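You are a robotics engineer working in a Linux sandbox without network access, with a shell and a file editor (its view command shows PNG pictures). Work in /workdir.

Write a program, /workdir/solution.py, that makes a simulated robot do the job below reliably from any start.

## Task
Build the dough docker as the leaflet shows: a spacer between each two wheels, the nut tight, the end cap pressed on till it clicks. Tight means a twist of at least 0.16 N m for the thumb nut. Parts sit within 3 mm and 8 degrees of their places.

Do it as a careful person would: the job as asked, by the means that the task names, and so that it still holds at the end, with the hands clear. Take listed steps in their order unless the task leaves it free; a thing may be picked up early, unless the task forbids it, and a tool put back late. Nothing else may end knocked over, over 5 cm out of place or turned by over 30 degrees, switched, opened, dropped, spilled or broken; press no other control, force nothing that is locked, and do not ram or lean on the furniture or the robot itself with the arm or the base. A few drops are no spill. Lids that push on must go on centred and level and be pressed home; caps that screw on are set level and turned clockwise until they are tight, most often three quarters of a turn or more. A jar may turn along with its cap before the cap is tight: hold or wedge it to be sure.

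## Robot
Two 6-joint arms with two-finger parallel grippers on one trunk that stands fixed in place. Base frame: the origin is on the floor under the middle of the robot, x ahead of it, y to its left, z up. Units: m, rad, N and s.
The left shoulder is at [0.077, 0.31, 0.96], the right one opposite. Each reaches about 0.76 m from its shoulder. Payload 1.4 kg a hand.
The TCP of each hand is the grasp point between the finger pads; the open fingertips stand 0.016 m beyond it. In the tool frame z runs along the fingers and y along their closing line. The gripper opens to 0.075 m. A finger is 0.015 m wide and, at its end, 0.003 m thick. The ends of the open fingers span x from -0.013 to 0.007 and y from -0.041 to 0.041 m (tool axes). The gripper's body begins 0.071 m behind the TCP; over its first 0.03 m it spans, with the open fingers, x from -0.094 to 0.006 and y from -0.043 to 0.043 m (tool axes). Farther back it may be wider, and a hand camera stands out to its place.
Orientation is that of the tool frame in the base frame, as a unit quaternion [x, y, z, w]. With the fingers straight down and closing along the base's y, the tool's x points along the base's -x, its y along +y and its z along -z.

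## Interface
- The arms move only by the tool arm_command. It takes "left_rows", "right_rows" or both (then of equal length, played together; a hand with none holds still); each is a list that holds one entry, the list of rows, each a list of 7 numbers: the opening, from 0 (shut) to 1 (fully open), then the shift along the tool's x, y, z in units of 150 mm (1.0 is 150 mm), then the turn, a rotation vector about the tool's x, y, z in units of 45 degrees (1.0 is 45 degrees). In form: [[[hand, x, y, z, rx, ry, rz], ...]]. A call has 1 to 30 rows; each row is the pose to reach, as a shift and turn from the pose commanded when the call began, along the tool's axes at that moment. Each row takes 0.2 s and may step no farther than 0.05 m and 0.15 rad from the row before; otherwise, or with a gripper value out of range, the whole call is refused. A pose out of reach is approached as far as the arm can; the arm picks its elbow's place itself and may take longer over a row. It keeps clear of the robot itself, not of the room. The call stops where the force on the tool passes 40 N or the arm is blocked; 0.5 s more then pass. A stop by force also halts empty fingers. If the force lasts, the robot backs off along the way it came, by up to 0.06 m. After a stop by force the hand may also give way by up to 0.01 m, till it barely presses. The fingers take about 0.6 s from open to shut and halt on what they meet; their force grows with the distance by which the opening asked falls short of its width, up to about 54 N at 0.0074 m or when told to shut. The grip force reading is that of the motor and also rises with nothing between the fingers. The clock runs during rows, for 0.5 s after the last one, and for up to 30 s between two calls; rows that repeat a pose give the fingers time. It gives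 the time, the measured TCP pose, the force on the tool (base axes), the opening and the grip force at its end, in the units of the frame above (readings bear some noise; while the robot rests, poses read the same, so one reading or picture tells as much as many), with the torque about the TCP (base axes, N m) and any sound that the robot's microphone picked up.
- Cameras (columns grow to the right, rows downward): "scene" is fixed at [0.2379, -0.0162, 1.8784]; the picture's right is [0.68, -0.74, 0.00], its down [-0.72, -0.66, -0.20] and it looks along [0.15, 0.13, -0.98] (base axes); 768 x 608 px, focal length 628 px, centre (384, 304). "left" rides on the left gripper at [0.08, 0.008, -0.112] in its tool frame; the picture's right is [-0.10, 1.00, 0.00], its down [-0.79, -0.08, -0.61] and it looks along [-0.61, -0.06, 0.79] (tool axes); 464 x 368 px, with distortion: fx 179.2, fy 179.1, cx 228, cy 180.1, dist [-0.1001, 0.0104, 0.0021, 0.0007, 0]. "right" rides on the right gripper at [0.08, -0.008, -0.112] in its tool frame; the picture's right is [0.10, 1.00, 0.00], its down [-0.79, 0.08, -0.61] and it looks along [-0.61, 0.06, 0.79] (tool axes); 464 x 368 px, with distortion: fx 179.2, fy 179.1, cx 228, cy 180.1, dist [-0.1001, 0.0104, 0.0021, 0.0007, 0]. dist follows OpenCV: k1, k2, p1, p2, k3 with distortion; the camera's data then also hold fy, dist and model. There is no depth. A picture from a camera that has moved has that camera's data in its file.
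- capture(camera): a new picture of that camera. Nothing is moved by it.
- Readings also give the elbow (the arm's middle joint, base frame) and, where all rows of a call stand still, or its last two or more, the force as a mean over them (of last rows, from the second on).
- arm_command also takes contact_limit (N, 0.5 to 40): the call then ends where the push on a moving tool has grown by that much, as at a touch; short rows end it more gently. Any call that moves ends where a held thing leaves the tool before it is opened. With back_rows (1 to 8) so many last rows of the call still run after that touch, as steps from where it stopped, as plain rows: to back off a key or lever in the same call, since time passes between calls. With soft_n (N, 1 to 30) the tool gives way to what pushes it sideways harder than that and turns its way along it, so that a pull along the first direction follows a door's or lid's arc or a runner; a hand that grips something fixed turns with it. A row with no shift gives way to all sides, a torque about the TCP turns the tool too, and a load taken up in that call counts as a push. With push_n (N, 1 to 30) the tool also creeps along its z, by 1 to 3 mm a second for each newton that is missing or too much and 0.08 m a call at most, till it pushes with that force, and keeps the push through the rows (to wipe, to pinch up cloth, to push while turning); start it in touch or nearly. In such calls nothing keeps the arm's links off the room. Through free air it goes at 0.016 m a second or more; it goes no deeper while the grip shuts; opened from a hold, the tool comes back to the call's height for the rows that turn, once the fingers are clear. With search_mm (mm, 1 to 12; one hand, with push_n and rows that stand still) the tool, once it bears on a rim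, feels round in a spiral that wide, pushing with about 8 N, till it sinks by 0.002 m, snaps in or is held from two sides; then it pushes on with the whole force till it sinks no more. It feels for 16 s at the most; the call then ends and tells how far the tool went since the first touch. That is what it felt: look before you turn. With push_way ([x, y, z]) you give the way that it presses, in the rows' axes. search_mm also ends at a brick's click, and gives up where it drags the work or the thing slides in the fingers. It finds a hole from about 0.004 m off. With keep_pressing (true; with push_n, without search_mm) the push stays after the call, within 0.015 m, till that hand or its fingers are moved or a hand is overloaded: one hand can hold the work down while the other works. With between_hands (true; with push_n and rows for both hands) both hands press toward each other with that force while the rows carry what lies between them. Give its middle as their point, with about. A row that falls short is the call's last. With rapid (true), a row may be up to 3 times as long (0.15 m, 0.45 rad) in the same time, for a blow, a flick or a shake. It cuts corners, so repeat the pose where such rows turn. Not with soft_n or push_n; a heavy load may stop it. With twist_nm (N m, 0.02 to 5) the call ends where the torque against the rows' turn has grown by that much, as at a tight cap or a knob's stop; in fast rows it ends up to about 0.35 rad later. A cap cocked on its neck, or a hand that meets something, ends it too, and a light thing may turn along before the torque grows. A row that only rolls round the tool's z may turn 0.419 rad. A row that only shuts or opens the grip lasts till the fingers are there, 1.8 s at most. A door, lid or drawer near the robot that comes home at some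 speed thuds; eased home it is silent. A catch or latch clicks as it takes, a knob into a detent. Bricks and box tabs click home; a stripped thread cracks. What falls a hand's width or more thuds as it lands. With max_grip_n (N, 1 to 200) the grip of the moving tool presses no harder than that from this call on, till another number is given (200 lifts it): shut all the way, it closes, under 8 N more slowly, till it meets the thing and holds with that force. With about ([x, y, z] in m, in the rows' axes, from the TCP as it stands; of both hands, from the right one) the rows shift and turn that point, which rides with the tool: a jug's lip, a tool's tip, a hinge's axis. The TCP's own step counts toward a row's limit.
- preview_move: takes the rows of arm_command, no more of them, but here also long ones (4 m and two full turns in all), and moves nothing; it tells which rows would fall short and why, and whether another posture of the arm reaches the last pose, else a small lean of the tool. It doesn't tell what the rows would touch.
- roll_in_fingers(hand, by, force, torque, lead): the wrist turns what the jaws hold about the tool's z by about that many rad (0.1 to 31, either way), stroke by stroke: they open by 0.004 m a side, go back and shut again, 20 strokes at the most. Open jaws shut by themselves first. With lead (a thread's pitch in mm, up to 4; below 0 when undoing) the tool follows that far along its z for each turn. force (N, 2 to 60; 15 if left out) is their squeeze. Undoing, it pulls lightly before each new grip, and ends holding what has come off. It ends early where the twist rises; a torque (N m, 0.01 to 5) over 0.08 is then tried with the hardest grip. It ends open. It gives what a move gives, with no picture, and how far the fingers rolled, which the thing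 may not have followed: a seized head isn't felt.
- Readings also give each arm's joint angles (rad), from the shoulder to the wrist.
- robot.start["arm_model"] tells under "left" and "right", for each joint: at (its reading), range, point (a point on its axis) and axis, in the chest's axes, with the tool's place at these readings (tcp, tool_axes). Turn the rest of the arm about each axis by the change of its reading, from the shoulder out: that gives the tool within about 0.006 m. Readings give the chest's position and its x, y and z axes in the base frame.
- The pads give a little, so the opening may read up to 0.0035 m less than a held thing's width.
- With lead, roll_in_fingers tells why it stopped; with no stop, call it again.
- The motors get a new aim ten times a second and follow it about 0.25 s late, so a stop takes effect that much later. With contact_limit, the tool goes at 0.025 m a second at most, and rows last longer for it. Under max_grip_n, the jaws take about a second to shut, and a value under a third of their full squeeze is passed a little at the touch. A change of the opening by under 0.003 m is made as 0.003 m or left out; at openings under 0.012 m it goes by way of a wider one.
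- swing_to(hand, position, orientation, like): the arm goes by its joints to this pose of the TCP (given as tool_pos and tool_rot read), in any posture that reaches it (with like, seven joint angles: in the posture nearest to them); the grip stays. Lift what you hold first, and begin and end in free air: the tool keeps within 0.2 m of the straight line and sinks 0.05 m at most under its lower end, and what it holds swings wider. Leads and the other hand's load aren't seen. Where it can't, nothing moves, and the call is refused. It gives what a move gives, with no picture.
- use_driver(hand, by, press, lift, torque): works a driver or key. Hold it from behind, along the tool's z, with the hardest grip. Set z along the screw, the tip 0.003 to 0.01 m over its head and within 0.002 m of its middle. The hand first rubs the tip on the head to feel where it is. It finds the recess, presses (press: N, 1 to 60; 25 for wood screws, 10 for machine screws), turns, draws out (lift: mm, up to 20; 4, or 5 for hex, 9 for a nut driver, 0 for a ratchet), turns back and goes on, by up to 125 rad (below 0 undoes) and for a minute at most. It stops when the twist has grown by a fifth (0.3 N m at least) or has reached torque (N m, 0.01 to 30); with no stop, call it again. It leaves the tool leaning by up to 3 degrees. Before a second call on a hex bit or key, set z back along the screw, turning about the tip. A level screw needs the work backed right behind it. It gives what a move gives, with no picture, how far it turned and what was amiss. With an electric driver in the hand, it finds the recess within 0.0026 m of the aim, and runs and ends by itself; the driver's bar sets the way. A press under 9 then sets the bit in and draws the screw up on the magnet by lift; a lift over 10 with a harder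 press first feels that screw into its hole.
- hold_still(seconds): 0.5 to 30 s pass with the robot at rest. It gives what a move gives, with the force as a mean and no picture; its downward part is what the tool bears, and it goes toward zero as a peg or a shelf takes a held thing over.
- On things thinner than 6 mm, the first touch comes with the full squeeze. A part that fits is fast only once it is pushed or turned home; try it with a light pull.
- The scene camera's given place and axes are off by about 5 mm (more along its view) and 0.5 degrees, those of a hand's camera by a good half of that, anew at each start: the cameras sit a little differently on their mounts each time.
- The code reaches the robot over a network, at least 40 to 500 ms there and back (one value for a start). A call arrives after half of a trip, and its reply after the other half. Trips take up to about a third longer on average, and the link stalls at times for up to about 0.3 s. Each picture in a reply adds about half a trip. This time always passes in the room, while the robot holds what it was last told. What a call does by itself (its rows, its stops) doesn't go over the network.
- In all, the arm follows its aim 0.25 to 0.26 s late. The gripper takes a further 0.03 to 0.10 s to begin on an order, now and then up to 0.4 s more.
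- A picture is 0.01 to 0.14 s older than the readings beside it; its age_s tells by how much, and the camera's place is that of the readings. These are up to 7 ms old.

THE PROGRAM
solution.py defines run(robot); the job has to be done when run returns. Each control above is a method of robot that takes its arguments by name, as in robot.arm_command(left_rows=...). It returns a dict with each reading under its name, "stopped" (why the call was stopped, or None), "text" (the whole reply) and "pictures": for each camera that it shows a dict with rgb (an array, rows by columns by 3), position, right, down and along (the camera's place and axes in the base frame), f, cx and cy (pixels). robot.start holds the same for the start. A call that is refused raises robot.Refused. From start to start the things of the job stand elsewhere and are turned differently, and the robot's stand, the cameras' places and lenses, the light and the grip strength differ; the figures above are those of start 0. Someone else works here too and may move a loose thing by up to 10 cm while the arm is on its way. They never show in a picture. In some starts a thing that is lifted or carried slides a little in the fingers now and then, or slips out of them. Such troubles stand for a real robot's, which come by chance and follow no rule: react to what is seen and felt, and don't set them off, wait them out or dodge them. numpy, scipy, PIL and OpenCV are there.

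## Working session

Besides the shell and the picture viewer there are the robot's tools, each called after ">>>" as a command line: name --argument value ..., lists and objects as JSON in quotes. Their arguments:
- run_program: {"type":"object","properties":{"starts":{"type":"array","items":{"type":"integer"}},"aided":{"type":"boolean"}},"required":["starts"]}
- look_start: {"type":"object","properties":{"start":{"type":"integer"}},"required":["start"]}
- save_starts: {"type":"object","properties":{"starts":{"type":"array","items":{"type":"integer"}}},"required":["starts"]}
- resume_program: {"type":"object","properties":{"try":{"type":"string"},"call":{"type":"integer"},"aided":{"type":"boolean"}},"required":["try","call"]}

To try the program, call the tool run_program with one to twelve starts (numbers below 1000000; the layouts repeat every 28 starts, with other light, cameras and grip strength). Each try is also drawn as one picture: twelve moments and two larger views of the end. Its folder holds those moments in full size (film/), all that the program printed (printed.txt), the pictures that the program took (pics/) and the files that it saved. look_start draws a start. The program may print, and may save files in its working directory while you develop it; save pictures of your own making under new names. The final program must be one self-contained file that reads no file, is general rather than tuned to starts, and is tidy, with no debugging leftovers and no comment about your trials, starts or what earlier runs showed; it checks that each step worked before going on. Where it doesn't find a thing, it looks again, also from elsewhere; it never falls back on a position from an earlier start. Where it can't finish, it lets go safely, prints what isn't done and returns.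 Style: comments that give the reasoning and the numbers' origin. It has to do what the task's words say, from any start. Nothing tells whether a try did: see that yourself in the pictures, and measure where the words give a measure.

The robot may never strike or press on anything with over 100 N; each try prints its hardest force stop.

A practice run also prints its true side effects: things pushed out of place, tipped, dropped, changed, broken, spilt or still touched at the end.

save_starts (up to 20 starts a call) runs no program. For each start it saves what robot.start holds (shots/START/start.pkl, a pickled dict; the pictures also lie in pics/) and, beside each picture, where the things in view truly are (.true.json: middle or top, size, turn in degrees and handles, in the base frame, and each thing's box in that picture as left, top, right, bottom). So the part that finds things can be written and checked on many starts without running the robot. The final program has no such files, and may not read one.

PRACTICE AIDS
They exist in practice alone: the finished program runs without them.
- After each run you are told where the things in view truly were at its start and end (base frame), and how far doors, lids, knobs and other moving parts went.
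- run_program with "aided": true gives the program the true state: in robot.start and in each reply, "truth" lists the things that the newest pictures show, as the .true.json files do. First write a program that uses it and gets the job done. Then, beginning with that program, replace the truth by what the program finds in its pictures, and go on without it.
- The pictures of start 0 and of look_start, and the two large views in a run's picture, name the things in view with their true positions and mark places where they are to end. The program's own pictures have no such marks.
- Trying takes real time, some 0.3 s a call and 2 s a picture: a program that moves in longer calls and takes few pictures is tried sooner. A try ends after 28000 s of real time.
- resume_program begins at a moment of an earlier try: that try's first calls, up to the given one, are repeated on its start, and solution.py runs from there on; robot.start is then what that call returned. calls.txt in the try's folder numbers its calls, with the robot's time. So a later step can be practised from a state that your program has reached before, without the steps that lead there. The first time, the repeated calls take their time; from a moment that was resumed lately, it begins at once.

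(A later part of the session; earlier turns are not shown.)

>>> run_program --starts '[3,6,9,16,2,5,7,8,10,12]'

```text
start 3: the program ran to its end; ended at 849 s after 458 calls; force stops 0; side effects: none; picture: runs/025_start3/film.png
truly, at the start (base frame, m): brass bush middle [0.599, 0.263, 0.744], turned -83.0 degrees; pin wheel middle [0.479, 0.525, 0.744], turned -11.0 degrees; blue spacer middle [0.552, 0.314, 0.744], turned -39.0 degrees; pin wheel middle [0.345, 0.567, 0.744], turned 19.0 degrees; blue spacer middle [0.524, 0.355, 0.744], turned -72.0 degrees; pin wheel middle [0.425, 0.448, 0.744], turned 25.0 degrees; blue spacer middle [0.576, 0.227, 0.744], turned 48.0 degrees; pin wheel middle [0.232, 0.502, 0.744], turned 51.0 degrees; blue spacer middle [0.493, 0.235, 0.744], turned 39.0 degrees; pin wheel middle [0.378, 0.319, 0.744], turned 65.0 degrees; blue spacer middle [0.445, 0.164, 0.744], turned 75.0 degrees; pin wheel middle [0.168, 0.439, 0.744], turned 73.0 degrees; blue spacer middle [0.345, 0.237, 0.744], turned 116.0 degrees; pin wheel middle [0.298, 0.416, 0.744], turned 133.0 degrees; brass bush middle [0.522, 0.142, 0.744], turned 16.0 degrees; thumb nut middle [0.588, 0.41, 0.746], turned 31.0 degrees
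truly, at the end (base frame, m): brass bush middle [0.44, 0.366, 0.884], turned -69.0 degrees; pin wheel middle [0.44, 0.367, 0.842], turned 8.0 degrees; pin wheel middle [0.439, 0.366, 0.774], turned -23.0 degrees; blue spacer middle [0.44, 0.367, 0.867], turned -150.0 degrees; pin wheel middle [0.44, 0.366, 0.858], turned 84.0 degrees; pin wheel middle [0.44, 0.366, 0.808], turned -35.0 degrees; pin wheel middle [0.44, 0.366, 0.791], turned 49.0 degrees; pin wheel middle [0.44, 0.366, 0.875], turned 82.0 degrees; pin wheel middle [0.44, 0.366, 0.825], turned 83.0 degrees; thumb nut middle [0.44, 0.367, 0.895], turned -18.0 degrees; red end cap middle [0.44, 0.367, 0.911], turned 33.0 degrees; docker frame middle [0.494, 0.421, 0.832], turned -45.0 degrees; leaflet middle [0.546, 0.692, 0.873], turned -46.0 degrees; pink box lid flap middle [0.107, 0.626, 0.741], turned to 0.0 degrees (shut 90.0, open 0.0); doughnut middle [0.211, 0.782, 0.753], turned -41.0 degrees; pink box left lid wing middle [0.105, 0.757, 0.741], turned to 0.0 degrees (shut 90.0, open 0.0)
truly, parts that move: pink box lid flap turns from 90 (shut) to 0 (open) degrees: 0 at the start, 0 to 0 on the way, 0 at the end; pink box left lid wing turns from 90 (shut) to 0 (open) degrees: 0 at the start, 0 to 0 on the way, 0 at the end

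start 6: the program ran to its end; ended at 847 s after 415 calls; force stops 0; side effects: none; picture: runs/025_start6/film.png
truly, at the start (base frame, m): brass bush middle [0.725, 0.009, 0.744], turned 22.0 degrees; pin wheel middle [0.608, 0.28, 0.744], turned -84.0 degrees; blue spacer middle [0.509, 0.035, 0.744], turned -36.0 degrees; pin wheel middle [0.507, 0.304, 0.744], turned -76.0 degrees; blue spacer middle [0.418, 0.116, 0.744], turned 74.0 degrees; pin wheel middle [0.554, 0.176, 0.744], turned -23.0 degrees; blue spacer middle [0.424, -0.073, 0.744], turned 8.0 degrees; pin wheel middle [0.424, 0.307, 0.744], turned -8.0 degrees; blue spacer middle [0.519, -0.066, 0.744], turned 41.0 degrees; pin wheel middle [0.435, 0.208, 0.744], turned 10.0 degrees; blue spacer middle [0.348, 0.072, 0.744], turned 44.0 degrees; pin wheel middle [0.336, 0.349, 0.744], turned 22.0 degrees; blue spacer middle [0.296, -0.008, 0.744], turned 55.0 degrees; pin wheel middle [0.32, 0.218, 0.744], turned 41.0 degrees; brass bush middle [0.399, 0.045, 0.744], turned 179.0 degrees; thumb nut middle [0.627, -0.029, 0.746], turned 10.0 degrees
truly, at the end (base frame, m): brass bush middle [0.471, 0.099, 0.884], turned 44.0 degrees; pin wheel middle [0.471, 0.099, 0.875], turned -134.0 degrees; blue spacer middle [0.471, 0.099, 0.867], turned -53.0 degrees; pin wheel middle [0.471, 0.099, 0.842], turned -98.0 degrees; pin wheel middle [0.471, 0.099, 0.858], turned 10.0 degrees; pin wheel middle [0.471, 0.099, 0.774], turned -30.0 degrees; pin wheel middle [0.471, 0.099, 0.825], turned 10.0 degrees; pin wheel middle [0.471, 0.1, 0.791], turned -24.0 degrees; pin wheel middle [0.471, 0.1, 0.808], turned 45.0 degrees; thumb nut middle [0.471, 0.1, 0.895], turned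 29.0 degrees; red end cap middle [0.471, 0.1, 0.911], turned 14.0 degrees; cooling rack middle [0.54, -0.43, 0.879], turned -90.0 degrees; pink box lid flap middle [0.418, 0.517, 0.741], turned to 0.0 degrees (shut 90.0, open 0.0); pink box lid middle [0.418, 0.614, 0.741], turned to 0.0 degrees (shut 90.0, open 0.0); pink box left lid wing middle [0.51, 0.611, 0.741], turned to 0.0 degrees (shut 90.0, open 0.0); pink box back wall middle [0.418, 0.716, 0.741], turned to -0.0 degrees (shut 90.0, open 0.0)
truly, parts that move: pink box lid flap turns from 90 (shut) to 0 (open) degrees: 0 at the start, 0 to 0 on the way, 0 at the end; pink box lid turns from 90 (shut) to 0 (open) degrees: 0 at the start, 0 to 0 on the way, 0 at the end; pink box left lid wing turns from 90 (shut) to 0 (open) degrees: 0 at the start, 0 to 0 on the way, 0 at the end; pink box right lid wing turns from 90 (shut) to 0 (open) degrees: 0 at the start, 0 to 0 on the way, 0 at the end; pink box back wall turns from 90 (shut) to 0 (open) degrees: -0 at the start, -0 to -0 on the way, -0 at the end

start 9: the program ran to its end; ended at 736 s after 420 calls; force stops 0; side effects: none; picture: runs/025_start9/film.png
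truly, at the start (base frame, m): brass bush middle [0.525, 0.057, 0.744], turned 160.0 degrees; pin wheel middle [0.583, 0.275, 0.744], turned -93.0 degrees; blue spacer middle [0.485, -0.049, 0.744], turned -27.0 degrees; pin wheel middle [0.502, 0.361, 0.744], turned -54.0 degrees; blue spacer middle [0.546, 0.006, 0.744], turned -27.0 degrees; pin wheel middle [0.397, 0.148, 0.744], turned -21.0 degrees; blue spacer middle [0.45, 0.048, 0.744], turned -20.0 degrees; pin wheel middle [0.415, 0.359, 0.744], turned -2.0 degrees; blue spacer middle [0.417, -0.017, 0.744], turned 5.0 degrees; pin wheel middle [0.486, 0.248, 0.744], turned 12.0 degrees; blue spacer middle [0.323, -0.004, 0.744], turned 68.0 degrees; pin wheel middle [0.323, 0.367, 0.744], turned 48.0 degrees; blue spacer middle [0.316, 0.067, 0.744], turned 19.0 degrees; pin wheel middle [0.345, 0.257, 0.744], turned 49.0 degrees; brass bush middle [0.576, -0.045, 0.744], turned 108.0 degrees; thumb nut middle [0.59, 0.092, 0.746], turned -18.0 degrees
truly, at the end (base frame, m): pin wheel middle [0.469, 0.148, 0.875], turned -92.0 degrees; pin wheel middle [0.469, 0.148, 0.842], turned -93.0 degrees; blue spacer middle [0.469, 0.148, 0.867], turned -14.0 degrees; pin wheel middle [0.469, 0.148, 0.791], turned -19.0 degrees; pin wheel middle [0.469, 0.148, 0.825], turned -23.0 degrees; pin wheel middle [0.469, 0.148, 0.858], turned 16.0 degrees; pin wheel middle [0.47, 0.148, 0.774], turned 17.0 degrees; pin wheel middle [0.469, 0.148, 0.808], turned 53.0 degrees; brass bush middle [0.469, 0.148, 0.884], turned 126.0 degrees; thumb nut middle [0.47, 0.148, 0.895], turned -43.0 degrees; red end cap middle [0.47, 0.148, 0.911], turned 70.0 degrees; cooling rack middle [0.54, -0.38, 0.879], turned -90.0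 degrees; pink box lid flap middle [0.418, 0.567, 0.741], turned to 0.0 degrees (shut 90.0, open 0.0); doughnut middle [0.602, 0.604, 0.753], turned -86.0 degrees; docker frame middle [0.547, 0.149, 0.832], turned -90.0 degrees
truly, parts that move: pink box lid flap turns from 90 (shut) to 0 (open) degrees: 0 at the start, 0 to 0 on the way, 0 at the end

start 16: the program ran to its end; ended at 912 s after 464 calls; force stops 0; side effects: none; picture: runs/025_start16/film.png
truly, at the start (base frame, m): brass bush middle [0.534, -0.074, 0.744], turned -70.0 degrees; pin wheel middle [0.606, 0.252, 0.744], turned -8.0 degrees; blue spacer middle [0.491, -0.142, 0.744], turned 39.0 degrees; pin wheel middle [0.518, 0.254, 0.744], turned -64.0 degrees; blue spacer middle [0.482, -0.034, 0.744], turned -55.0 degrees; pin wheel middle [0.52, 0.155, 0.744], turned -7.0 degrees; blue spacer middle [0.403, -0.145, 0.744], turned 3.0 degrees; pin wheel middle [0.424, 0.304, 0.744], turned -7.0 degrees; blue spacer middle [0.381, 0.051, 0.744], turned 0.0 degrees; pin wheel middle [0.413, 0.136, 0.744], turned -7.0 degrees; blue spacer middle [0.414, -0.062, 0.744], turned 35.0 degrees; pin wheel middle [0.324, 0.24, 0.744], turned 30.0 degrees; blue spacer middle [0.332, -0.111, 0.744], turned 73.0 degrees; pin wheel middle [0.306, 0.132, 0.744], turned 67.0 degrees; brass bush middle [0.324, 0.043, 0.744], turned -49.0 degrees; thumb nut middle [0.635, -0.064, 0.746], turned 24.0 degrees
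truly, at the end (base frame, m): brass bush middle [0.474, 0.049, 0.884], turned -55.0 degrees; pin wheel middle [0.474, 0.049, 0.875], turned -30.0 degrees; pin wheel middle [0.474, 0.049, 0.858], turned -102.0 degrees; blue spacer middle [0.474, 0.049, 0.867], turned -57.0 degrees; pin wheel middle [0.474, 0.049, 0.825], turned -28.0 degrees; pin wheel middle [0.474, 0.049, 0.808], turned -38.0 degrees; pin wheel middle [0.474, 0.049, 0.842], turned -30.0 degrees; pin wheel middle [0.474, 0.049, 0.791], turned 4.0 degrees; pin wheel middle [0.474, 0.049, 0.774], turned 81.0 degrees; thumb nut middle [0.474, 0.049, 0.895], turned 42.0 degrees; red end cap middle [0.474, 0.049, 0.911], turned 20.0 degrees; cooling rack middle [0.54, -0.48, 0.879], turned -90.0 degrees; pink box right lid wing middle [0.326, 0.561, 0.741], turned to 0.0 degrees (shut 90.0, open 0.0); pink box lid flap middle [0.418, 0.467, 0.741], turned to 0.0 degrees (shut 90.0, open 0.0); pink box lid middle [0.418, 0.564, 0.741], turned to 0.0 degrees (shut 90.0, open 0.0); pink box left lid wing middle [0.51, 0.561, 0.741], turned to 0.0 degrees (shut 90.0, open 0.0)
truly, parts that move: pink box right lid wing turns from 90 (shut) to 0 (open) degrees: 0 at the start, 0 to 0 on the way, 0 at the end; pink box lid flap turns from 90 (shut) to 0 (open) degrees: 0 at the start, 0 to 0 on the way, 0 at the end; pink box lid turns from 90 (shut) to 0 (open) degrees: 0 at the start, 0 to 0 on the way, 0 at the end; pink box left lid wing turns from 90 (shut) to 0 (open) degrees: 0 at the start, 0 to 0 on the way, 0 at the end

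start 2: the program ran to its end; ended at 412 s after 247 calls; force stops 0; side effects: none; picture: runs/025_start2/film.png
truly, at the start (base frame, m): brass bush middle [0.614, -0.178, 0.744], turned 80.0 degrees; pin wheel middle [0.603, 0.126, 0.744], turned -76.0 degrees; blue spacer middle [0.559, -0.002, 0.744], turned -94.0 degrees; pin wheel middle [0.536, 0.253, 0.744], turned -51.0 degrees; blue spacer middle [0.538, -0.13, 0.744], turned -12.0 degrees; pin wheel middle [0.51, 0.148, 0.744], turned -26.0 degrees; blue spacer middle [0.455, -0.143, 0.744], turned -46.0 degrees; pin wheel middle [0.441, 0.318, 0.744], turned 4.0 degrees; blue spacer middle [0.391, -0.02, 0.744], turned -17.0 degrees; pin wheel middle [0.411, 0.122, 0.744], turned 8.0 degrees; blue spacer middle [0.322, -0.111, 0.744], turned 36.0 degrees; pin wheel middle [0.327, 0.255, 0.744], turned 28.0 degrees; blue spacer middle [0.309, 0.036, 0.744], turned 19.0 degrees; pin wheel middle [0.314, 0.131, 0.744], turned 58.0 degrees; brass bush middle [0.54, -0.054, 0.744], turned 37.0 degrees; thumb nut middle [0.655, -0.049, 0.746], turned -32.0 degrees
truly, at the end (base frame, m): brass bush middle [0.47, 0.076, 0.761], turned -18.0 degrees; pin wheel middle [0.603, 0.126, 0.744], turned -76.0 degrees; blue spacer middle [0.559, -0.002, 0.744], turned -94.0 degrees; pin wheel middle [0.536, 0.253, 0.744], turned -51.0 degrees; blue spacer middle [0.538, -0.13, 0.744], turned -12.0 degrees; pin wheel middle [0.51, 0.148, 0.744], turned -26.0 degrees; blue spacer middle [0.455, -0.143, 0.744], turned -46.0 degrees; pin wheel middle [0.441, 0.318, 0.744], turned 4.0 degrees; blue spacer middle [0.391, -0.02, 0.744], turned -17.0 degrees; pin wheel middle [0.409, 0.122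, 0.744], turned 11.0 degrees; blue spacer middle [0.322, -0.111, 0.744], turned 36.0 degrees; pin wheel middle [0.327, 0.255, 0.744], turned 28.0 degrees; blue spacer middle [0.309, 0.036, 0.744], turned 19.0 degrees; pin wheel middle [0.314, 0.131, 0.744], turned 58.0 degrees; brass bush middle [0.481, 0.071, 0.767], turned 27.0 degrees; thumb nut middle [0.655, -0.049, 0.746], turned -32.0 degrees

start 5: the program ran to its end; ended at 980 s after 616 calls; force stops 0; side effects: none; picture: runs/025_start5/film.png
truly, at the start (base frame, m): brass bush middle [0.467, -0.257, 0.744], turned 164.0 degrees; pin wheel middle [0.598, 0.079, 0.744], turned -61.0 degrees; blue spacer middle [0.525, -0.205, 0.744], turned -53.0 degrees; pin wheel middle [0.505, 0.154, 0.744], turned -29.0 degrees; blue spacer middle [0.412, -0.086, 0.744], turned -62.0 degrees; pin wheel middle [0.505, 0.05, 0.744], turned -13.0 degrees; blue spacer middle [0.512, -0.256, 0.744], turned -18.0 degrees; pin wheel middle [0.416, 0.201, 0.744], turned 7.0 degrees; blue spacer middle [0.409, -0.185, 0.744], turned 6.0 degrees; pin wheel middle [0.415, 0.069, 0.744], turned 20.0 degrees; blue spacer middle [0.361, -0.272, 0.744], turned 35.0 degrees; pin wheel middle [0.318, 0.186, 0.744], turned -74.0 degrees; blue spacer middle [0.349, -0.206, 0.744], turned 47.0 degrees; pin wheel middle [0.327, -0.077, 0.744], turned 71.0 degrees; brass bush middle [0.405, -0.28, 0.744], turned 79.0 degrees; thumb nut middle [0.576, -0.136, 0.746], turned 17.0 degrees
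truly, at the end (base frame, m): brass bush middle [0.473, -0.051, 0.766], turned -170.0 degrees; pin wheel middle [0.474, -0.051, 0.842], turned -80.0 degrees; blue spacer middle [0.474, -0.051, 0.867], turned -35.0 degrees; pin wheel middle [0.474, -0.05, 0.791], turned -48.0 degrees; pin wheel middle [0.474, -0.051, 0.875], turned -7.0 degrees; pin wheel middle [0.473, -0.051, 0.858], turned -41.0 degrees; pin wheel middle [0.473, -0.051, 0.808], turned -3.0 degrees; blue spacer middle [0.473, -0.051, 0.783], turned 52.0 degrees; pin wheel middle [0.473, -0.051, 0.825], turned -116.0 degrees; pin wheel middle [0.474, -0.051, 0.774], turned 69.0 degrees; brass bush middle [0.474, -0.051, 0.884], turned 128.0 degrees; thumb nut middle [0.474, -0.051, 0.895], turned 31.0 degrees; red end cap middle [0.474, -0.051, 0.911], turned 23.0 degrees; pink box right lid wing middle [0.326, 0.461, 0.741], turned to 0.0 degrees (shut 90.0, open 0.0); cooling rack middle [0.54, -0.58, 0.879], turned -90.0 degrees; pink box right back ear middle [0.316, 0.567, 0.741], turned to 0.0 degrees (shut 90.0, open 0.0)
truly, parts that move: pink box right lid wing turns from 90 (shut) to 0 (open) degrees: 0 at the start, 0 to 0 on the way, 0 at the end; pink box right back ear turns from 90 (shut) to 0 (open) degrees: 0 at the start, 0 to 0 on the way, 0 at the end

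start 7: the program ran to its end; ended at 1105 s after 562 calls; force stops 0; side effects: none; picture: runs/025_start7/film.png
truly, at the start (base frame, m): brass bush middle [0.532, -0.289, 0.744], turned 58.0 degrees; pin wheel middle [0.638, 0.046, 0.744], turned -66.0 degrees; blue spacer middle [0.59, -0.216, 0.744], turned -88.0 degrees; pin wheel middle [0.563, 0.136, 0.744], turned -53.0 degrees; blue spacer middle [0.559, -0.158, 0.744], turned 0.0 degrees; pin wheel middle [0.55, 0.044, 0.744], turned -24.0 degrees; blue spacer middle [0.534, -0.229, 0.744], turned -21.0 degrees; pin wheel middle [0.468, 0.149, 0.744], turned -2.0 degrees; blue spacer middle [0.441, -0.103, 0.744], turned 1.0 degrees; pin wheel middle [0.469, 0.051, 0.744], turned 5.0 degrees; blue spacer middle [0.35, -0.091, 0.744], turned 46.0 degrees; pin wheel middle [0.36, 0.174, 0.744], turned 38.0 degrees; blue spacer middle [0.464, -0.254, 0.744], turned 45.0 degrees; pin wheel middle [0.387, -0.014, 0.744], turned 91.0 degrees; brass bush middle [0.413, -0.255, 0.744], turned -13.0 degrees; thumb nut middle [0.615, -0.136, 0.746], turned 75.0 degrees
truly, at the end (base frame, m): brass bush middle [0.523, -0.052, 0.884], turned 122.0 degrees; pin wheel middle [0.523, -0.052, 0.858], turned -73.0 degrees; blue spacer middle [0.523, -0.052, 0.867], turned -64.0 degrees; pin wheel middle [0.523, -0.052, 0.875], turned -33.0 degrees; blue spacer middle [0.523, -0.052, 0.85], turned 13.0 degrees; pin wheel middle [0.523, -0.052, 0.825], turned -40.0 degrees; pin wheel middle [0.523, -0.052, 0.842], turned -35.0 degrees; pin wheel middle [0.523, -0.052, 0.791], turned -1.0 degrees; pin wheel middle [0.523, -0.052, 0.774], turned 20.0 degrees; pin wheel middle [0.523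, -0.051, 0.808], turned 110.0 degrees; thumb nut middle [0.523, -0.052, 0.895], turned 89.0 degrees; red end cap middle [0.523, -0.052, 0.911], turned 14.0 degrees; pink box right lid wing middle [0.376, 0.461, 0.741], turned to 0.0 degrees (shut 90.0, open 0.0); pink box lid middle [0.468, 0.464, 0.741], turned to 0.0 degrees (shut 90.0, open 0.0); cooling rack middle [0.59, -0.58, 0.879], turned -90.0 degrees; pink box back wall middle [0.468, 0.566, 0.741], turned to -0.0 degrees (shut 90.0, open 0.0)
truly, parts that move: pink box right lid wing turns from 90 (shut) to 0 (open) degrees: 0 at the start, 0 to 0 on the way, 0 at the end; pink box lid turns from 90 (shut) to 0 (open) degrees: 0 at the start, 0 to 0 on the way, 0 at the end; pink box back wall turns from 90 (shut) to 0 (open) degrees: -0 at the start, -0 to -0 on the way, -0 at the end

start 8: the program ran to its end; ended at 755 s after 423 calls; force stops 0; side effects: none; picture: runs/025_start8/film.png
truly, at the start (base frame, m): brass bush middle [0.531, -0.133, 0.744], turned 116.0 degrees; pin wheel middle [0.588, 0.111, 0.744], turned -66.0 degrees; blue spacer middle [0.446, -0.177, 0.744], turned -78.0 degrees; pin wheel middle [0.532, 0.217, 0.744], turned -30.0 degrees; blue spacer middle [0.473, -0.121, 0.744], turned -28.0 degrees; pin wheel middle [0.5, 0.094, 0.744], turned -24.0 degrees; blue spacer middle [0.389, -0.157, 0.744], turned 17.0 degrees; pin wheel middle [0.433, 0.232, 0.744], turned -3.0 degrees; blue spacer middle [0.394, -0.067, 0.744], turned -21.0 degrees; pin wheel middle [0.419, 0.132, 0.744], turned 1.0 degrees; blue spacer middle [0.313, -0.201, 0.744], turned 18.0 degrees; pin wheel middle [0.33, 0.184, 0.744], turned 42.0 degrees; blue spacer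 middle [0.438, -0.229, 0.744], turned 52.0 degrees; pin wheel middle [0.343, 0.099, 0.744], turned 86.0 degrees; brass bush middle [0.519, -0.048, 0.744], turned -24.0 degrees; thumb nut middle [0.59, -0.076, 0.746], turned 12.0 degrees
truly, at the end (base frame, m): pin wheel middle [0.472, -0.002, 0.875], turned -72.0 degrees; pin wheel middle [0.472, -0.002, 0.858], turned -71.0 degrees; blue spacer middle [0.472, -0.001, 0.85], turned -17.0 degrees; pin wheel middle [0.472, -0.001, 0.825], turned -44.0 degrees; pin wheel middle [0.473, -0.002, 0.791], turned -46.0 degrees; pin wheel middle [0.472, -0.002, 0.841], turned 0.0 degrees; pin wheel middle [0.472, -0.002, 0.774], turned 35.0 degrees; blue spacer middle [0.472, -0.002, 0.867], turned 91.0 degrees; pin wheel middle [0.472, -0.001, 0.808], turned 73.0 degrees; red end cap middle [0.472, -0.002, 0.911], turned 174.0 degrees; cooling rack middle [0.54, -0.53, 0.879], turned -90.0 degrees
truly, parts that move: pink box lid flap turns from 90 (shut) to 0 (open) degrees: 0 at the start, 0 to 0 on the way, 0 at the end; pink box right lid wing turns from 90 (shut) to 0 (open) degrees: 0 at the start, 0 to 0 on the way, 0 at the end; pink box lid turns from 90 (shut) to 0 (open) degrees: 0 at the start, 0 to 0 on the way, 0 at the end

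start 10: the program ran to its end; ended at 948 s after 480 calls; force stops 0; side effects: none; picture: runs/025_start10/film.png
truly, at the start (base frame, m): brass bush middle [0.361, -0.23, 0.744], turned 95.0 degrees; pin wheel middle [0.587, 0.082, 0.744], turned -60.0 degrees; blue spacer middle [0.581, -0.225, 0.744], turned -80.0 degrees; pin wheel middle [0.594, 0.213, 0.744], turned -31.0 degrees; blue spacer middle [0.504, -0.152, 0.744], turned -123.0 degrees; pin wheel middle [0.5, 0.094, 0.744], turned -24.0 degrees; blue spacer middle [0.437, -0.214, 0.744], turned -25.0 degrees; pin wheel middle [0.424, 0.252, 0.744], turned -24.0 degrees; blue spacer middle [0.39, -0.104, 0.744], turned -8.0 degrees; pin wheel middle [0.415, 0.119, 0.744], turned 20.0 degrees; blue spacer middle [0.466, -0.052, 0.744], turned -133.0 degrees; pin wheel middle [0.316, 0.205, 0.744], turned 35.0 degrees; blue spacer middle [0.293, -0.089, 0.744], turned 29.0 degrees; pin wheel middle [0.318, 0.012, 0.744], turned 77.0 degrees; brass bush middle [0.423, 0.01, 0.744], turned -16.0 degrees; thumb nut middle [0.535, -0.058, 0.746], turned -23.0 degrees
truly, at the end (base frame, m): pin wheel middle [0.47, -0.001, 0.875], turned -36.0 degrees; blue spacer middle [0.47, -0.001, 0.85], turned -36.0 degrees; pin wheel middle [0.47, -0.001, 0.858], turned -72.0 degrees; blue spacer middle [0.47, -0.001, 0.833], turned -108.0 degrees; pin wheel middle [0.47, -0.001, 0.808], turned -36.0 degrees; blue spacer middle [0.47, -0.001, 0.816], turned 0.0 degrees; pin wheel middle [0.47, -0.001, 0.825], turned -36.0 degrees; pin wheel middle [0.47, -0.002, 0.774], turned -1.0 degrees; blue spacer middle [0.47, -0.001, 0.867], turned 171.0 degrees; pin wheel middle [0.47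, -0.001, 0.791], turned 35.0 degrees; blue spacer middle [0.47, -0.001, 0.783], turned 23.0 degrees; pin wheel middle [0.47, -0.001, 0.841], turned 72.0 degrees; brass bush middle [0.47, -0.001, 0.884], turned -39.0 degrees; thumb nut middle [0.47, -0.001, 0.895], turned -62.0 degrees; red end cap middle [0.47, -0.001, 0.911], turned 5.0 degrees; cooling rack middle [0.54, -0.53, 0.879], turned -90.0 degrees

start 12: the program ran to its end; ended at 937 s after 443 calls; force stops 0; side effects: none; picture: runs/025_start12/film.png
truly, at the start (base frame, m): brass bush middle [0.42, 0.062, 0.744], turned -153.0 degrees; pin wheel middle [0.609, 0.16, 0.744], turned -67.0 degrees; blue spacer middle [0.493, -0.145, 0.744], turned -23.0 degrees; pin wheel middle [0.539, 0.285, 0.744], turned -43.0 degrees; blue spacer middle [0.453, 0.0, 0.744], turned 7.0 degrees; pin wheel middle [0.524, 0.166, 0.744], turned -3.0 degrees; blue spacer middle [0.422, -0.14, 0.744], turned -33.0 degrees; pin wheel middle [0.438, 0.281, 0.744], turned 4.0 degrees; blue spacer middle [0.533, -0.001, 0.744], turned 10.0 degrees; pin wheel middle [0.442, 0.171, 0.744], turned 1.0 degrees; blue spacer middle [0.341, 0.011, 0.744], turned 52.0 degrees; pin wheel middle [0.335, 0.283, 0.744], turned 67.0 degrees; blue spacer middle [0.333, -0.103, 0.744], turned 30.0 degrees; pin wheel middle [0.33, 0.093, 0.744], turned 31.0 degrees; brass bush middle [0.422, -0.187, 0.744], turned 12.0 degrees; thumb nut middle [0.52, -0.054, 0.746], turned -17.0 degrees
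truly, at the end (base frame, m): pin wheel middle [0.47, 0.049, 0.875], turned -66.0 degrees; blue spacer middle [0.47, 0.049, 0.833], turned -1.0 degrees; pin wheel middle [0.47, 0.049, 0.825], turned -76.0 degrees; blue spacer middle [0.47, 0.049, 0.85], turned -36.0 degrees; pin wheel middle [0.47, 0.049, 0.858], turned -30.0 degrees; pin wheel middle [0.47, 0.049, 0.808], turned -27.0 degrees; blue spacer middle [0.47, 0.049, 0.867], turned -39.0 degrees; pin wheel middle [0.47, 0.049, 0.841], turned 7.0 degrees; pin wheel middle [0.469, 0.049, 0.791], turned 42.0 degrees; pin wheel middle [0.469, 0.048, 0.774], turned 42.0 degrees; brass bush middle [0.47, 0.049, 0.884], turned 38.0 degrees; thumb nut middle [0.469, 0.049, 0.895], turned -4.0 degrees; red end cap middle [0.469, 0.049, 0.911], turned -54.0 degrees; cooling rack middle [0.54, -0.48, 0.879], turned -90.0 degrees; pink box right lid wing middle [0.326, 0.561, 0.741], turned to 0.0 degrees (shut 90.0, open 0.0); pink box lid flap middle [0.418, 0.467, 0.741], turned to 0.0 degrees (shut 90.0, open 0.0)
truly, parts that move: pink box right lid wing turns from 90 (shut) to 0 (open) degrees: 0 at the start, 0 to 0 on the way, 0 at the end; pink box lid flap turns from 90 (shut) to 0 (open) degrees: 0 at the start, 0 to 0 on the way, 0 at the end
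```

```bash
cd /workdir; ls; ls runs | tail -15; wc -l w/src/*; cat solution.py
```

```text
pics
runs
shots
solution.py
start0
w
022_start6
023_start3
024_start16
024_start3
024_start6
025_start10
025_start12
025_start16
025_start2
025_start3
025_start5
025_start6
025_start7
025_start8
025_start9
  124 w/src/a_base.py
  292 w/src/b_vision.py
  211 w/src/c_model.py
  155 w/src/d_arm.py
  256 w/src/e_bench.py
  248 w/src/f_plan.py
  508 w/src/g_job.py
 1794 total
import sys; sys.path.insert(0,'/workdir/w')
from dev import *
def run(robot):
    tofile()
    carry_on(DJob(Rob(robot)),robot)
```

```bash
cd /workdir/w; cat src/a_base.py src/b_vision.py
```

```text
"""Build the dough docker: stack its parts on the upright axle, tighten the nut, press on the cap.

The arms' readings are degrees off, while a bore leaves about a millimetre of play. So every picture goes into one
least-squares fit of the arms' errors, the cameras' mounts and the places of the parts, and the hands are then
commanded through the fitted errors.
"""
import re

import cv2
import numpy as np
from scipy.spatial.transform import Rotation

# Lengths are in m. The sizes of the parts, the jig and the hand were measured in calibrated camera pictures.
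TABLE = 0.740
SIZE = {'bush': (0.0095, 0.008), 'wheel': (0.0168, 0.0088), 'spacer': (0.012, 0.008),  # radius and height
        'nut': (0.015, 0.012), 'cap': (0.0078, 0.0148)}
BORE = 0.0046
PINS = 10
PIN_REACH = 0.029
STACK = ['bush'] + ['wheel', 'spacer'] * 6 + ['wheel', 'bush']  # the leaflet's order, from the bottom up
ORDER = STACK + ['nut', 'cap']

# The jig's frame has its origin on the axle and its x along the handle.
FOOT = 0.762
TIP = 0.9125
THREAD = 0.8898  # where the thread ends and the plain shaft begins
AXLE_RADIUS = 0.0038
LEAD = 0.00125  # M8
RESTS = {'nut': 0.8966, 'cap': 0.903}  # the undersides of the nut on the thread's first turn, and of the cap when home
SEAT = 0.8891  # the tight nut's underside
HANDLE = (0.113, 0.825)  # x and z of the blue grip's middle
SCREWS = [(x, y, 0.751) for x in (-0.0205, 0.153) for y in (-0.0285, 0.0285)]
# What stands round the work, in that frame: x from, x to, y from, y to, top.
JIG = [(-0.031, 0.164, -0.036, 0.036, 0.751), (-0.024, 0.06, -0.022, 0.022, 0.762),  # the plate and its blocks
       (0.036, 0.17, -0.014, 0.014, 0.84), (0.105, 0.162, -0.024, 0.024, 0.835)]  # the handle and its rest
ROOM = [*[(0.185 + 0.02 * i, 1.0, -0.05, 0.8, TABLE + 0.05 * (i + 1)) for i in range(7)],  # the leaning leaflets
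        (0.28, 0.5, -0.28, -0.09, 0.775), (0.1, 0.5, 0.43, 0.8, 0.785),  # the tins, the cakes
        (-0.3, 1.0, -1.0, -0.29, 0.875)]  # the counter
NEAR_EDGE = -0.23  # x of the table's front edge

OPEN = 0.075
FINGER_END = 0.016
UP = np.array([0.0, 0.0, 1.0])


class Unfinished(Exception):
    """A step that could not be done."""


# ---------------------------------------------------------------------------------------------------- geometry

def rot(vector):
    return cv2.Rodrigues(np.asarray(vector, float))[0]


def rotvec(R):
    return Rotation.from_matrix(R).as_rotvec()


def pose(p=(0, 0, 0), R=np.eye(3)):
    T = np.eye(4)
    T[:3, :3], T[:3, 3] = R, p
    return T


def inv(T):
    return pose(-T[:3, :3].T @ T[:3, 3], T[:3, :3].T)


def apply(T, points):
    return np.asarray(points) @ T[:3, :3].T + T[:3, 3]


def turn(vector, point):
    """The rotation by a rotation vector about a point."""
    R = rot(vector)
    return pose(point - R @ point, R)


def shifted(T, shift):
    return pose(shift) @ T


def aim(yaw, pitch):
    """A hand with a level closing line, whose fingers lean from straight down by pitch towards the heading yaw."""
    return rot([0, 0, yaw]) @ rot([0, -pitch, 0]) @ np.diag([-1.0, 1.0, -1.0])


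def heading_of(T):
    return np.arctan2(-T[0, 1], T[1, 1])


def ring(radius, n=24):
    a = np.arange(n) * 2 * np.pi / n
    return np.c_[radius * np.cos(a), radius * np.sin(a), np.zeros(n)]


def ramp(x, zero, one):
    return np.clip((x - zero) / (one - zero), 0, 1)


def outer_radius(kind):
    return PIN_REACH if kind == 'wheel' else SIZE[kind][0]


def part_solids(kind, yaw=0.0):
    """A part as convex point sets round its middle: a disc and, for a wheel, its conical pins."""
    radius, height = SIZE[kind]
    solids = [np.r_[ring(radius) + UP * height / 2, ring(radius) - UP * height / 2]]
    if kind == 'wheel':
        section = ring(1, 8)[:, [2, 0, 1]]
        pin = np.r_[section * 0.0033 + [radius - 0.001, 0, 0], section * 0.001 + [PIN_REACH, 0, 0]]
        solids += [pin @ rot([0, 0, yaw + 2 * np.pi * i / PINS]).T for i in range(PINS)]
    return solids


def finger_solids(sign, width):
    """One finger in the tool frame: its slim tip and its thick root. y counts outwards from the pad."""
    knee = [(0.005, 0, -0.017), (0.005, 0.0085, -0.017), (-0.04, 0, -0.017)]
    tip = [(x, y, FINGER_END) for x in (0.004, -0.006) for y in (0, 0.0018)]
    root = [(x, y, -0.055) for x in (0.005, -0.094) for y in (0, 0.026)]
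    return [(np.array(end + knee) + [0, width / 2, 0]) * [1, sign, 1] for end in (tip, root)]


# ------------------------------------------------------------------------------------------------------ vision

class Lens:
    """Projection with OpenCV's distortion model, for a camera at the pose T."""

    def __init__(self, picture):
        self.h, self.w = picture['rgb'].shape[:2]
        self.K = np.array([[picture['f'], 0, picture['cx']],
                           [0, picture.get('fy', picture['f']), picture['cy']], [0, 0, 1.0]])
        self.dist = np.array(picture.get('dist', np.zeros(5)), float)

    def project(self, T, points):
        X = (np.asarray(points) - T[:3, 3]) @ T[:3, :3]
        z = np.maximum(X[..., 2], 1e-3)
        x, y = X[..., 0] / z, X[..., 1] / z
        k1, k2, p1, p2, k3 = self.dist
        r = np.minimum(x * x + y * y, 6)
        g = 1 + r * (k1 + r * (k2 + r * k3))
        u = x * g + 2 * p1 * x * y + p2 * (r + 2 * x * x)
        v = y * g + p1 * (r + 2 * y * y) + 2 * p2 * x * y
        return np.stack([self.K[0, 0] * u + self.K[0, 2], self.K[1, 1] * v + self.K[1, 2]], -1)

    def slopes(self, T, points):
        """Pixels of points, and their derivatives by the points' places."""
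        uv = self.project(T, points[:, None] + np.r_[np.zeros((1, 3)), np.eye(3) * 1e-5])
        return uv[:, 0], (uv[:, 1:] - uv[:, :1]).transpose(0, 2, 1) / 1e-5

    def rays(self, T, uv):
        uv = np.asarray(uv, float)
        flat = cv2.undistortPointsIter(uv.reshape(-1, 1, 2), self.K, self.dist, None, None,
                                       (cv2.TERM_CRITERIA_COUNT, 20, 0)).reshape(-1, 2)
        d = np.c_[flat, np.ones(len(flat))] @ T[:3, :3].T
        return (d / np.linalg.norm(d, axis=1)[:, None]).reshape(uv.shape[:-1] + (3,))


def fill(outlines, box):
    """How much of each pixel in a box (left, top, right, bottom) the hulls of some pixel sets cover."""
    fine = 4
    w, h = box[2] - box[0], box[3] - box[1]
    mask = np.zeros((h * fine, w * fine), 'u1')
    for uv in outlines:
        corners = np.round(((np.clip(uv, -2000, 2000) - box[:2] + 0.5) * fine - 0.5) * 16).astype('i4')
        cv2.fillConvexPoly(mask, cv2.convexHull(corners), 255, cv2.LINE_8, 4)
    return cv2.resize(mask, (w, h), interpolation=cv2.INTER_AREA).astype('f4') / 255


def blur(image, sigma):
    return cv2.GaussianBlur(image, (0, 0), sigma)


def sample(image, uv):
    flat = np.asarray(uv, 'f4').reshape(1, -1, 2)
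    values = cv2.remap(image, flat, None, cv2.INTER_LINEAR)[0]
    return values.reshape(np.shape(uv)[:-1] + image.shape[2:])


def fit_outline(image, outlines, holes=(), hidden=None, window=None):
    """Shift a drawn silhouette onto a picture of it. Gives the shift (pixels) and the correlation, or None.

    Swelling and blur are fitted too, so that neither a camera's sharpness nor the light moves the middle.
    """
    extent = np.vstack(outlines) if window is None else window
    shift = np.zeros(2)
    for _ in range(6):
        box = np.r_[np.maximum(np.floor(extent.min(0) + shift - 5), 0),
                    np.minimum(np.ceil(extent.max(0) + shift + 6), image.shape[::-1])].astype(int)
        if min(box[2:] - box[:2]) < 6:
            return None
        crop = np.s_[box[1]:box[3], box[0]:box[2]]
        sharp = fill([uv + shift for uv in outlines], box)
        model = blur(sharp, 1.1)
        use = (blur(sharp, 2.0) > 0.02) * (1 - np.minimum(1, 2 * blur(fill([uv + shift for uv in holes], box), 0.8)))
        if hidden is not None:
            use *= 1 - hidden[crop]
        use, seen = use.ravel(), image[crop].ravel()
        if use.sum() < 12:
            return None
        gy, gx = np.gradient(model)
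        A = np.stack([model, -gx, -gy, np.hypot(gx, gy), cv2.Laplacian(model, -1)], -1).reshape(-1, 5)
        weight = use
        for _ in range(2):
            c = np.linalg.solve((A.T * weight) @ A + 1e-3 * np.eye(5), (A.T * weight) @ seen)
            weight = use / (1 + ((seen - A @ c) / 0.25) ** 2)
        if c[0] < 0.2:
            return None
        step = np.clip(c[1:3] / c[0], -2, 2)
        shift = shift + step
        if np.abs(step).max() < 0.1:
            break
    cov = np.cov(model.ravel(), seen, aweights=use)
    return shift, cov[0, 1] / np.sqrt(cov[0, 0] * cov[1, 1] + 1e-12)


class View:
    """A picture, with a map for each kind of part that goes from 0 (not its colour) to 1 (its colour)."""

    def __init__(self, picture, T):
        self.rgb, self.lens, self.T = picture['rgb'], Lens(picture), T
        self.hidden = np.zeros(self.rgb.shape[:2], 'f4')
        # Logarithms of colour ratios, less those of the table's wood, are free of shadows and of the camera's cast.
        red, light, blue = np.log(blur(self.rgb.astype('f4'), 0.6) + 8).transpose(2, 0, 1)
        blue, red = blue - light, red - light
        grid = np.mgrid[0:self.lens.w:4, 0:self.lens.h:4].T
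        ahead = np.linalg.norm(self.hit(grid, TABLE)[..., :2] - [0.48, 0.1], axis=-1) < 0.38
        b, r = blue[::4, ::4], red[::4, ::4]
        woody = ahead & (b > -0.4) & (b < -0.07) & (r > -0.12) & (r < 0.16) & (light[::4, ::4] > 4.6)
        b, r, b0, r0 = b[woody], r[woody], -0.19, 0.02
        if len(b) > 20:
            b0 = np.sort(b)[int(0.3 * len(b))]
            for _ in range(4):
                near = abs(b - b0) < 0.05
                b0, r0 = np.median(b[near]), np.median(r[near])
        blue, red = blue - b0, red - r0
        wood = ((abs(blue) < 0.07) & (abs(red) < 0.06)).astype('f4')
        level = np.median(light[wood > 0]) if wood.any() else light.mean()
        wood *= light > level - 0.8
        lit, share = (cv2.blur(cv2.blur(a, (31, 31)), (31, 31)) for a in (light * wood, wood))
        light = light - (lit + 0.02 * level) / (share + 0.02)
        grey = ramp(abs(red + 0.06), 0.2, 0.13)
        self.wood, self.light, self.blue, self.red = wood, light, blue, red
        self.maps = {'spacer': ramp(blue, 0.05, 0.65) * ramp(red, -0.08, -0.16),
                     'bush': ramp(-blue, 0.04, 0.42) * ramp(red + 0.35 * blue, 0.16, 0.08),
                     'cap': ramp(red, 0.1, 0.75),
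                     'wheel': ramp(blue, 0.025, 0.18) * ramp(blue, 0.45, 0.35) * ramp(light, -0.9, -0.55) * grey,
                     'nut': ramp(-light, 0.2, 0.95) * grey * ramp(blue, -0.1, 0.03),
                     'jig': ramp(red, 0.04, 0.2) * ramp(red, 0.6, 0.5) * ramp(light, 0.1, -0.1)}

    def px(self, points):
        return self.lens.project(self.T, points)

    def hit(self, uv, z):
        """Where the rays of pixels meet the level plane at the height z."""
        d = self.lens.rays(self.T, uv)
        return self.T[:3, 3] + d * ((z - self.T[2, 3]) / np.minimum(d[..., 2], -1e-3))[..., None]

    def shows(self, points, margin=4):
        """Which points lie in the picture and are not behind the hand's own fingers."""
        uv = self.px(points)
        front = (np.asarray(points) - self.T[:3, 3]) @ self.T[:3, 2] > 0.02
        inside = ((uv > margin) & (uv < np.array([self.lens.w, self.lens.h]) - 1 - margin)).all(-1)
        return front & inside & (sample(self.hidden, uv) < 0.1)

    def hide(self, solids, T=np.eye(4)):
        mask = fill([self.px(apply(T, s)) for s in solids], np.array([0, 0, self.lens.w, self.lens.h]))
        self.hidden = np.maximum(self.hidden, cv2.dilate(mask, np.ones((5, 5))))

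    def match(self, kind, T, yaw=0.0, rod=None):
        """The pixel of the middle of a part that is expected at the pose T, and how well it fits.

        rod is the end of the axle, if that stands out of its bore.
        """
        bore = apply(T, ring(BORE * 1.25) + UP * SIZE[kind][1] / 2)
        hole = [] if kind == 'cap' else [self.px(bore if rod is None else np.r_[bore, rod + ring(BORE)])]
        found = fit_outline(self.maps[kind], [self.px(apply(T, s)) for s in part_solids(kind, yaw)], hole, self.hidden)
        return (None, 0) if found is None else (self.px(T[:3, 3]) + found[0], found[1])

    def wheel_yaw(self, place):
        """The heading of a wheel's pins, from the tenth harmonic of rings through them, and its strength."""
        n = 8 * PINS
        values = sample(self.maps['wheel'], self.px(place + np.array([ring(r, n) for r in (0.021, 0.023, 0.025)])))
        wave = (values * np.exp(2j * np.pi * PINS * np.arange(n) / n)).mean()
        return np.angle(wave) / PINS, abs(wave)

    def loose_parts(self):
        """All parts that lie flat on the table: dicts of kind, pixel, yaw and whether it is seen cleanly."""
        parts = []
        for kind, (_, height) in SIZE.items():
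            z = TABLE + height / 2
            mask = (self.maps[kind] * (1 - self.hidden) > 0.55).astype('u1')
            if kind == 'nut':  # the jig's edges and thin shadows are as dark, and may join it
                mask = cv2.morphologyEx(mask, cv2.MORPH_OPEN, np.ones((3, 3), 'u1'))
            for contour in cv2.findContours(mask, cv2.RETR_LIST, cv2.CHAIN_APPROX_NONE)[0]:
                m = cv2.moments(contour)
                if m['m00'] < 4 or cv2.contourArea(contour, True) > 0:  # specks, and the rims of holes
                    continue
                place = self.hit([m['m10'] / m['m00'], m['m01'] / m['m00']], z)
                sight = self.T[:3, 3] - place
                if sight[2] < 0.25 * np.linalg.norm(sight) or np.linalg.norm(place[:2] - [0.45, 0.1]) > 0.7:
                    continue
                area = cv2.contourArea(cv2.convexHull(self.px(place + part_solids(kind)[0]).astype('f4')))
                if not 0.4 < (m['m00'] + len(contour) / 2) / area / (1.5 if kind == 'wheel' else 1) < 2:
                    continue
                yaw, pins = 0.0, 1.0
                for _ in range(2 if kind == 'wheel' else 1):
                    if kind == 'wheel':
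                        yaw, pins = self.wheel_yaw(place)
                    uv, score = self.match(kind, pose(place), yaw)
                    if uv is None:
                        break
                    place = self.hit(uv, z)
                shown = self.shows(place + ring(outer_radius(kind), 12), 1).mean()
                if score < 0.75 or pins < 0.035 or shown < 0.55:
                    continue
                # The leaflet's drawings have the parts' colours too, but no wood round them.
                if sample(self.wood, self.px(place + ring(outer_radius(kind) * 1.1 + 0.005, 32))).mean() > 0.3:
                    parts.append({'kind': kind, 'uv': uv, 'yaw': yaw, 'clean': shown == 1 and score > 0.88})
        return parts

    def jig(self):
        """The jig's rough pose, from the long blue grip and the brown plate that reaches from it to the axle."""
        best, found = 0.3, None
        count, labels, stats, _ = cv2.connectedComponentsWithStats((self.maps['spacer'] > 0.5).astype('u1'))
        plate = [(x, y, TABLE + 0.01) for x in np.linspace(-0.025, 0.155, 12) for y in (-0.026, 0.026)]
        for i in range(1, count):
            if stats[i, cv2.CC_STAT_AREA] < 60:
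                continue
            points = self.hit(np.argwhere(labels == i)[:, ::-1], HANDLE[1])[:, :2]
            spread, axes = np.linalg.eigh(np.cov(points.T))
            if not 0.02 ** 2 < spread[1] < 0.04 ** 2:  # a 0.11 m rod spreads by 0.03 m
                continue
            for axis in (axes[:, 1], -axes[:, 1]):
                T = pose([*(points.mean(0) - HANDLE[0] * axis), 0], rot([0, 0, np.arctan2(axis[1], axis[0])]))
                brown = sample(self.maps['jig'], self.px(apply(T, plate))).mean()
                if brown > best:
                    best, found = brown, T
        return found

    def screw(self, place, reach):
        """The pixel of a bright screw head on the brown plate within reach (m) of a place, or None."""
        step = 0.0005
        n = int((reach + 0.008) / step)
        grid = np.mgrid[-n:n + 1, -n:n + 1].T * step
        points = place + np.dstack([grid, np.zeros(grid.shape[:2])])
        uv = self.px(points)
        if not self.shows(place + ring(0.006, 8)).all():
            return None
        steel = sample(self.light, uv) - 2 * sample(self.red, uv)
        # A spot is brighter than the brightest side of a ring round it; the plate's edge is not.
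        spot, around = blur(steel, 2), np.zeros((21, 21), 'u1')
        cv2.circle(around, (10, 10), 10, 1)
        rise = (spot - cv2.dilate(spot, around)) * (np.linalg.norm(grid, axis=-1) < reach)
        peak = np.unravel_index(rise.argmax(), rise.shape)
        if rise[peak] < 0.15:
            return None
        near = np.linalg.norm(grid - grid[peak], axis=-1) < 0.0045
        weight = np.maximum(spot - spot[peak] + 0.8 * rise[peak], 0) * near
        return self.px((points * weight[..., None]).sum((0, 1)) / weight.sum())

    def rod(self, foot, cov, lowest):
        """Measure the axle, expected at a foot point with a covariance: a list of (level direction, offset, spread).

        The polished rod mirrors the table and shows little but its two edges, so these are summed along its whole
        bare length. How high its duller thread seems to end tells how far away it is.
        """
        sight = foot + UP * THREAD - self.T[:3, 3]
        ahead = np.r_[sight[:2], 0] / np.linalg.norm(sight[:2])
        across = np.cross(ahead, UP)
        reach = np.clip(4 * np.sqrt(across[:2] @ cov @ across[:2]), 0.0018, 0.005)
        step, half, beyond = 0.0001, 39, 65  # the edges lie 3.9 mm from the middle; beyond them there should be none
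        s = np.arange(-int(reach / step) - beyond, int(reach / step) + beyond + 1) * step
        z = np.arange(min(lowest, THREAD - 0.008), TIP - 0.003, 2 * step)
        points = foot + s[:, None] * across + z[:, None, None] * UP
        strip = cv2.remap(self.rgb.astype('f4'), self.px(points).astype('f4'), None, cv2.INTER_CUBIC)
        free = self.shows(points[:, ::10]).all(1) & (z > lowest)
        if free.sum() < 30:
            return []
        edges = np.linalg.norm(np.gradient(cv2.GaussianBlur(strip, (0, 0), 2, sigmaY=12), axis=1), axis=2)
        edges = np.log1p(2.5 * edges[free]).mean(0)
        middles = np.arange(beyond, len(s) - beyond)
        pairs = np.sqrt(edges[middles - half] * edges[middles + half])
        pairs -= (edges[middles - beyond] + edges[middles + beyond]) / 4
        peak = (pairs - 0.8 * (s[middles] / reach) ** 2).argmax()  # a far pair is more likely a drawing behind the rod
        near = abs(middles - middles[peak]) < 8
        best, top = middles[near][pairs[near].argmax()], pairs[near].max()
        if not middles[3] < best < middles[-4] or top < 0.3:
            return []
        weight = np.maximum(pairs - top + 0.12, 0) * (abs(middles - best) < 12)
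        found = [(across, weight @ s[middles] / weight.sum(), 0.0003 if free.sum() > 150 else 0.0004)]
        near = abs(z - THREAD) < 0.006
        if free[near].all():
            inside = strip[:, best - 26:best + 27]
            change = np.linalg.norm(np.gradient(blur(inside, 2), axis=0), axis=2).mean(1)[near]
            weight = np.maximum(change - 0.6 * change.max(), 0)
            end = weight @ z[near] / weight.sum()
            if change.max() > 1 and weight @ (z[near] - end) ** 2 / weight.sum() < 0.001 ** 2:
                slope = -sight[2] / np.linalg.norm(sight[:2])
                found.append((ahead, (end - THREAD) / slope + 0.9 * AXLE_RADIUS, 0.0005 / slope))
        return found

    def fingertip(self, tool, sign, width):
        """The pixel of a fingertip, if it stands out cleanly against a bright ground, and its tool frame place."""
        tip = np.array([0.004, sign * (width / 2 + 0.001), FINGER_END])
        uv = self.px(apply(tool, tip))
        outline = self.px(apply(tool, finger_solids(sign, width)[0]))
        grey = self.rgb.astype('f4').mean(2)
        ground = np.median(sample(grey, uv + [[-9, -3], [-6, -7], [0, -9], [6, -7], [9, -3]]))
        if ground < 100:
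            return None
        found = fit_outline(1 - grey / ground, [outline], window=uv + [[-6, 0], [6, 10]])
        return (tip, uv + found[0]) if found and found[1] > 0.97 else None
```

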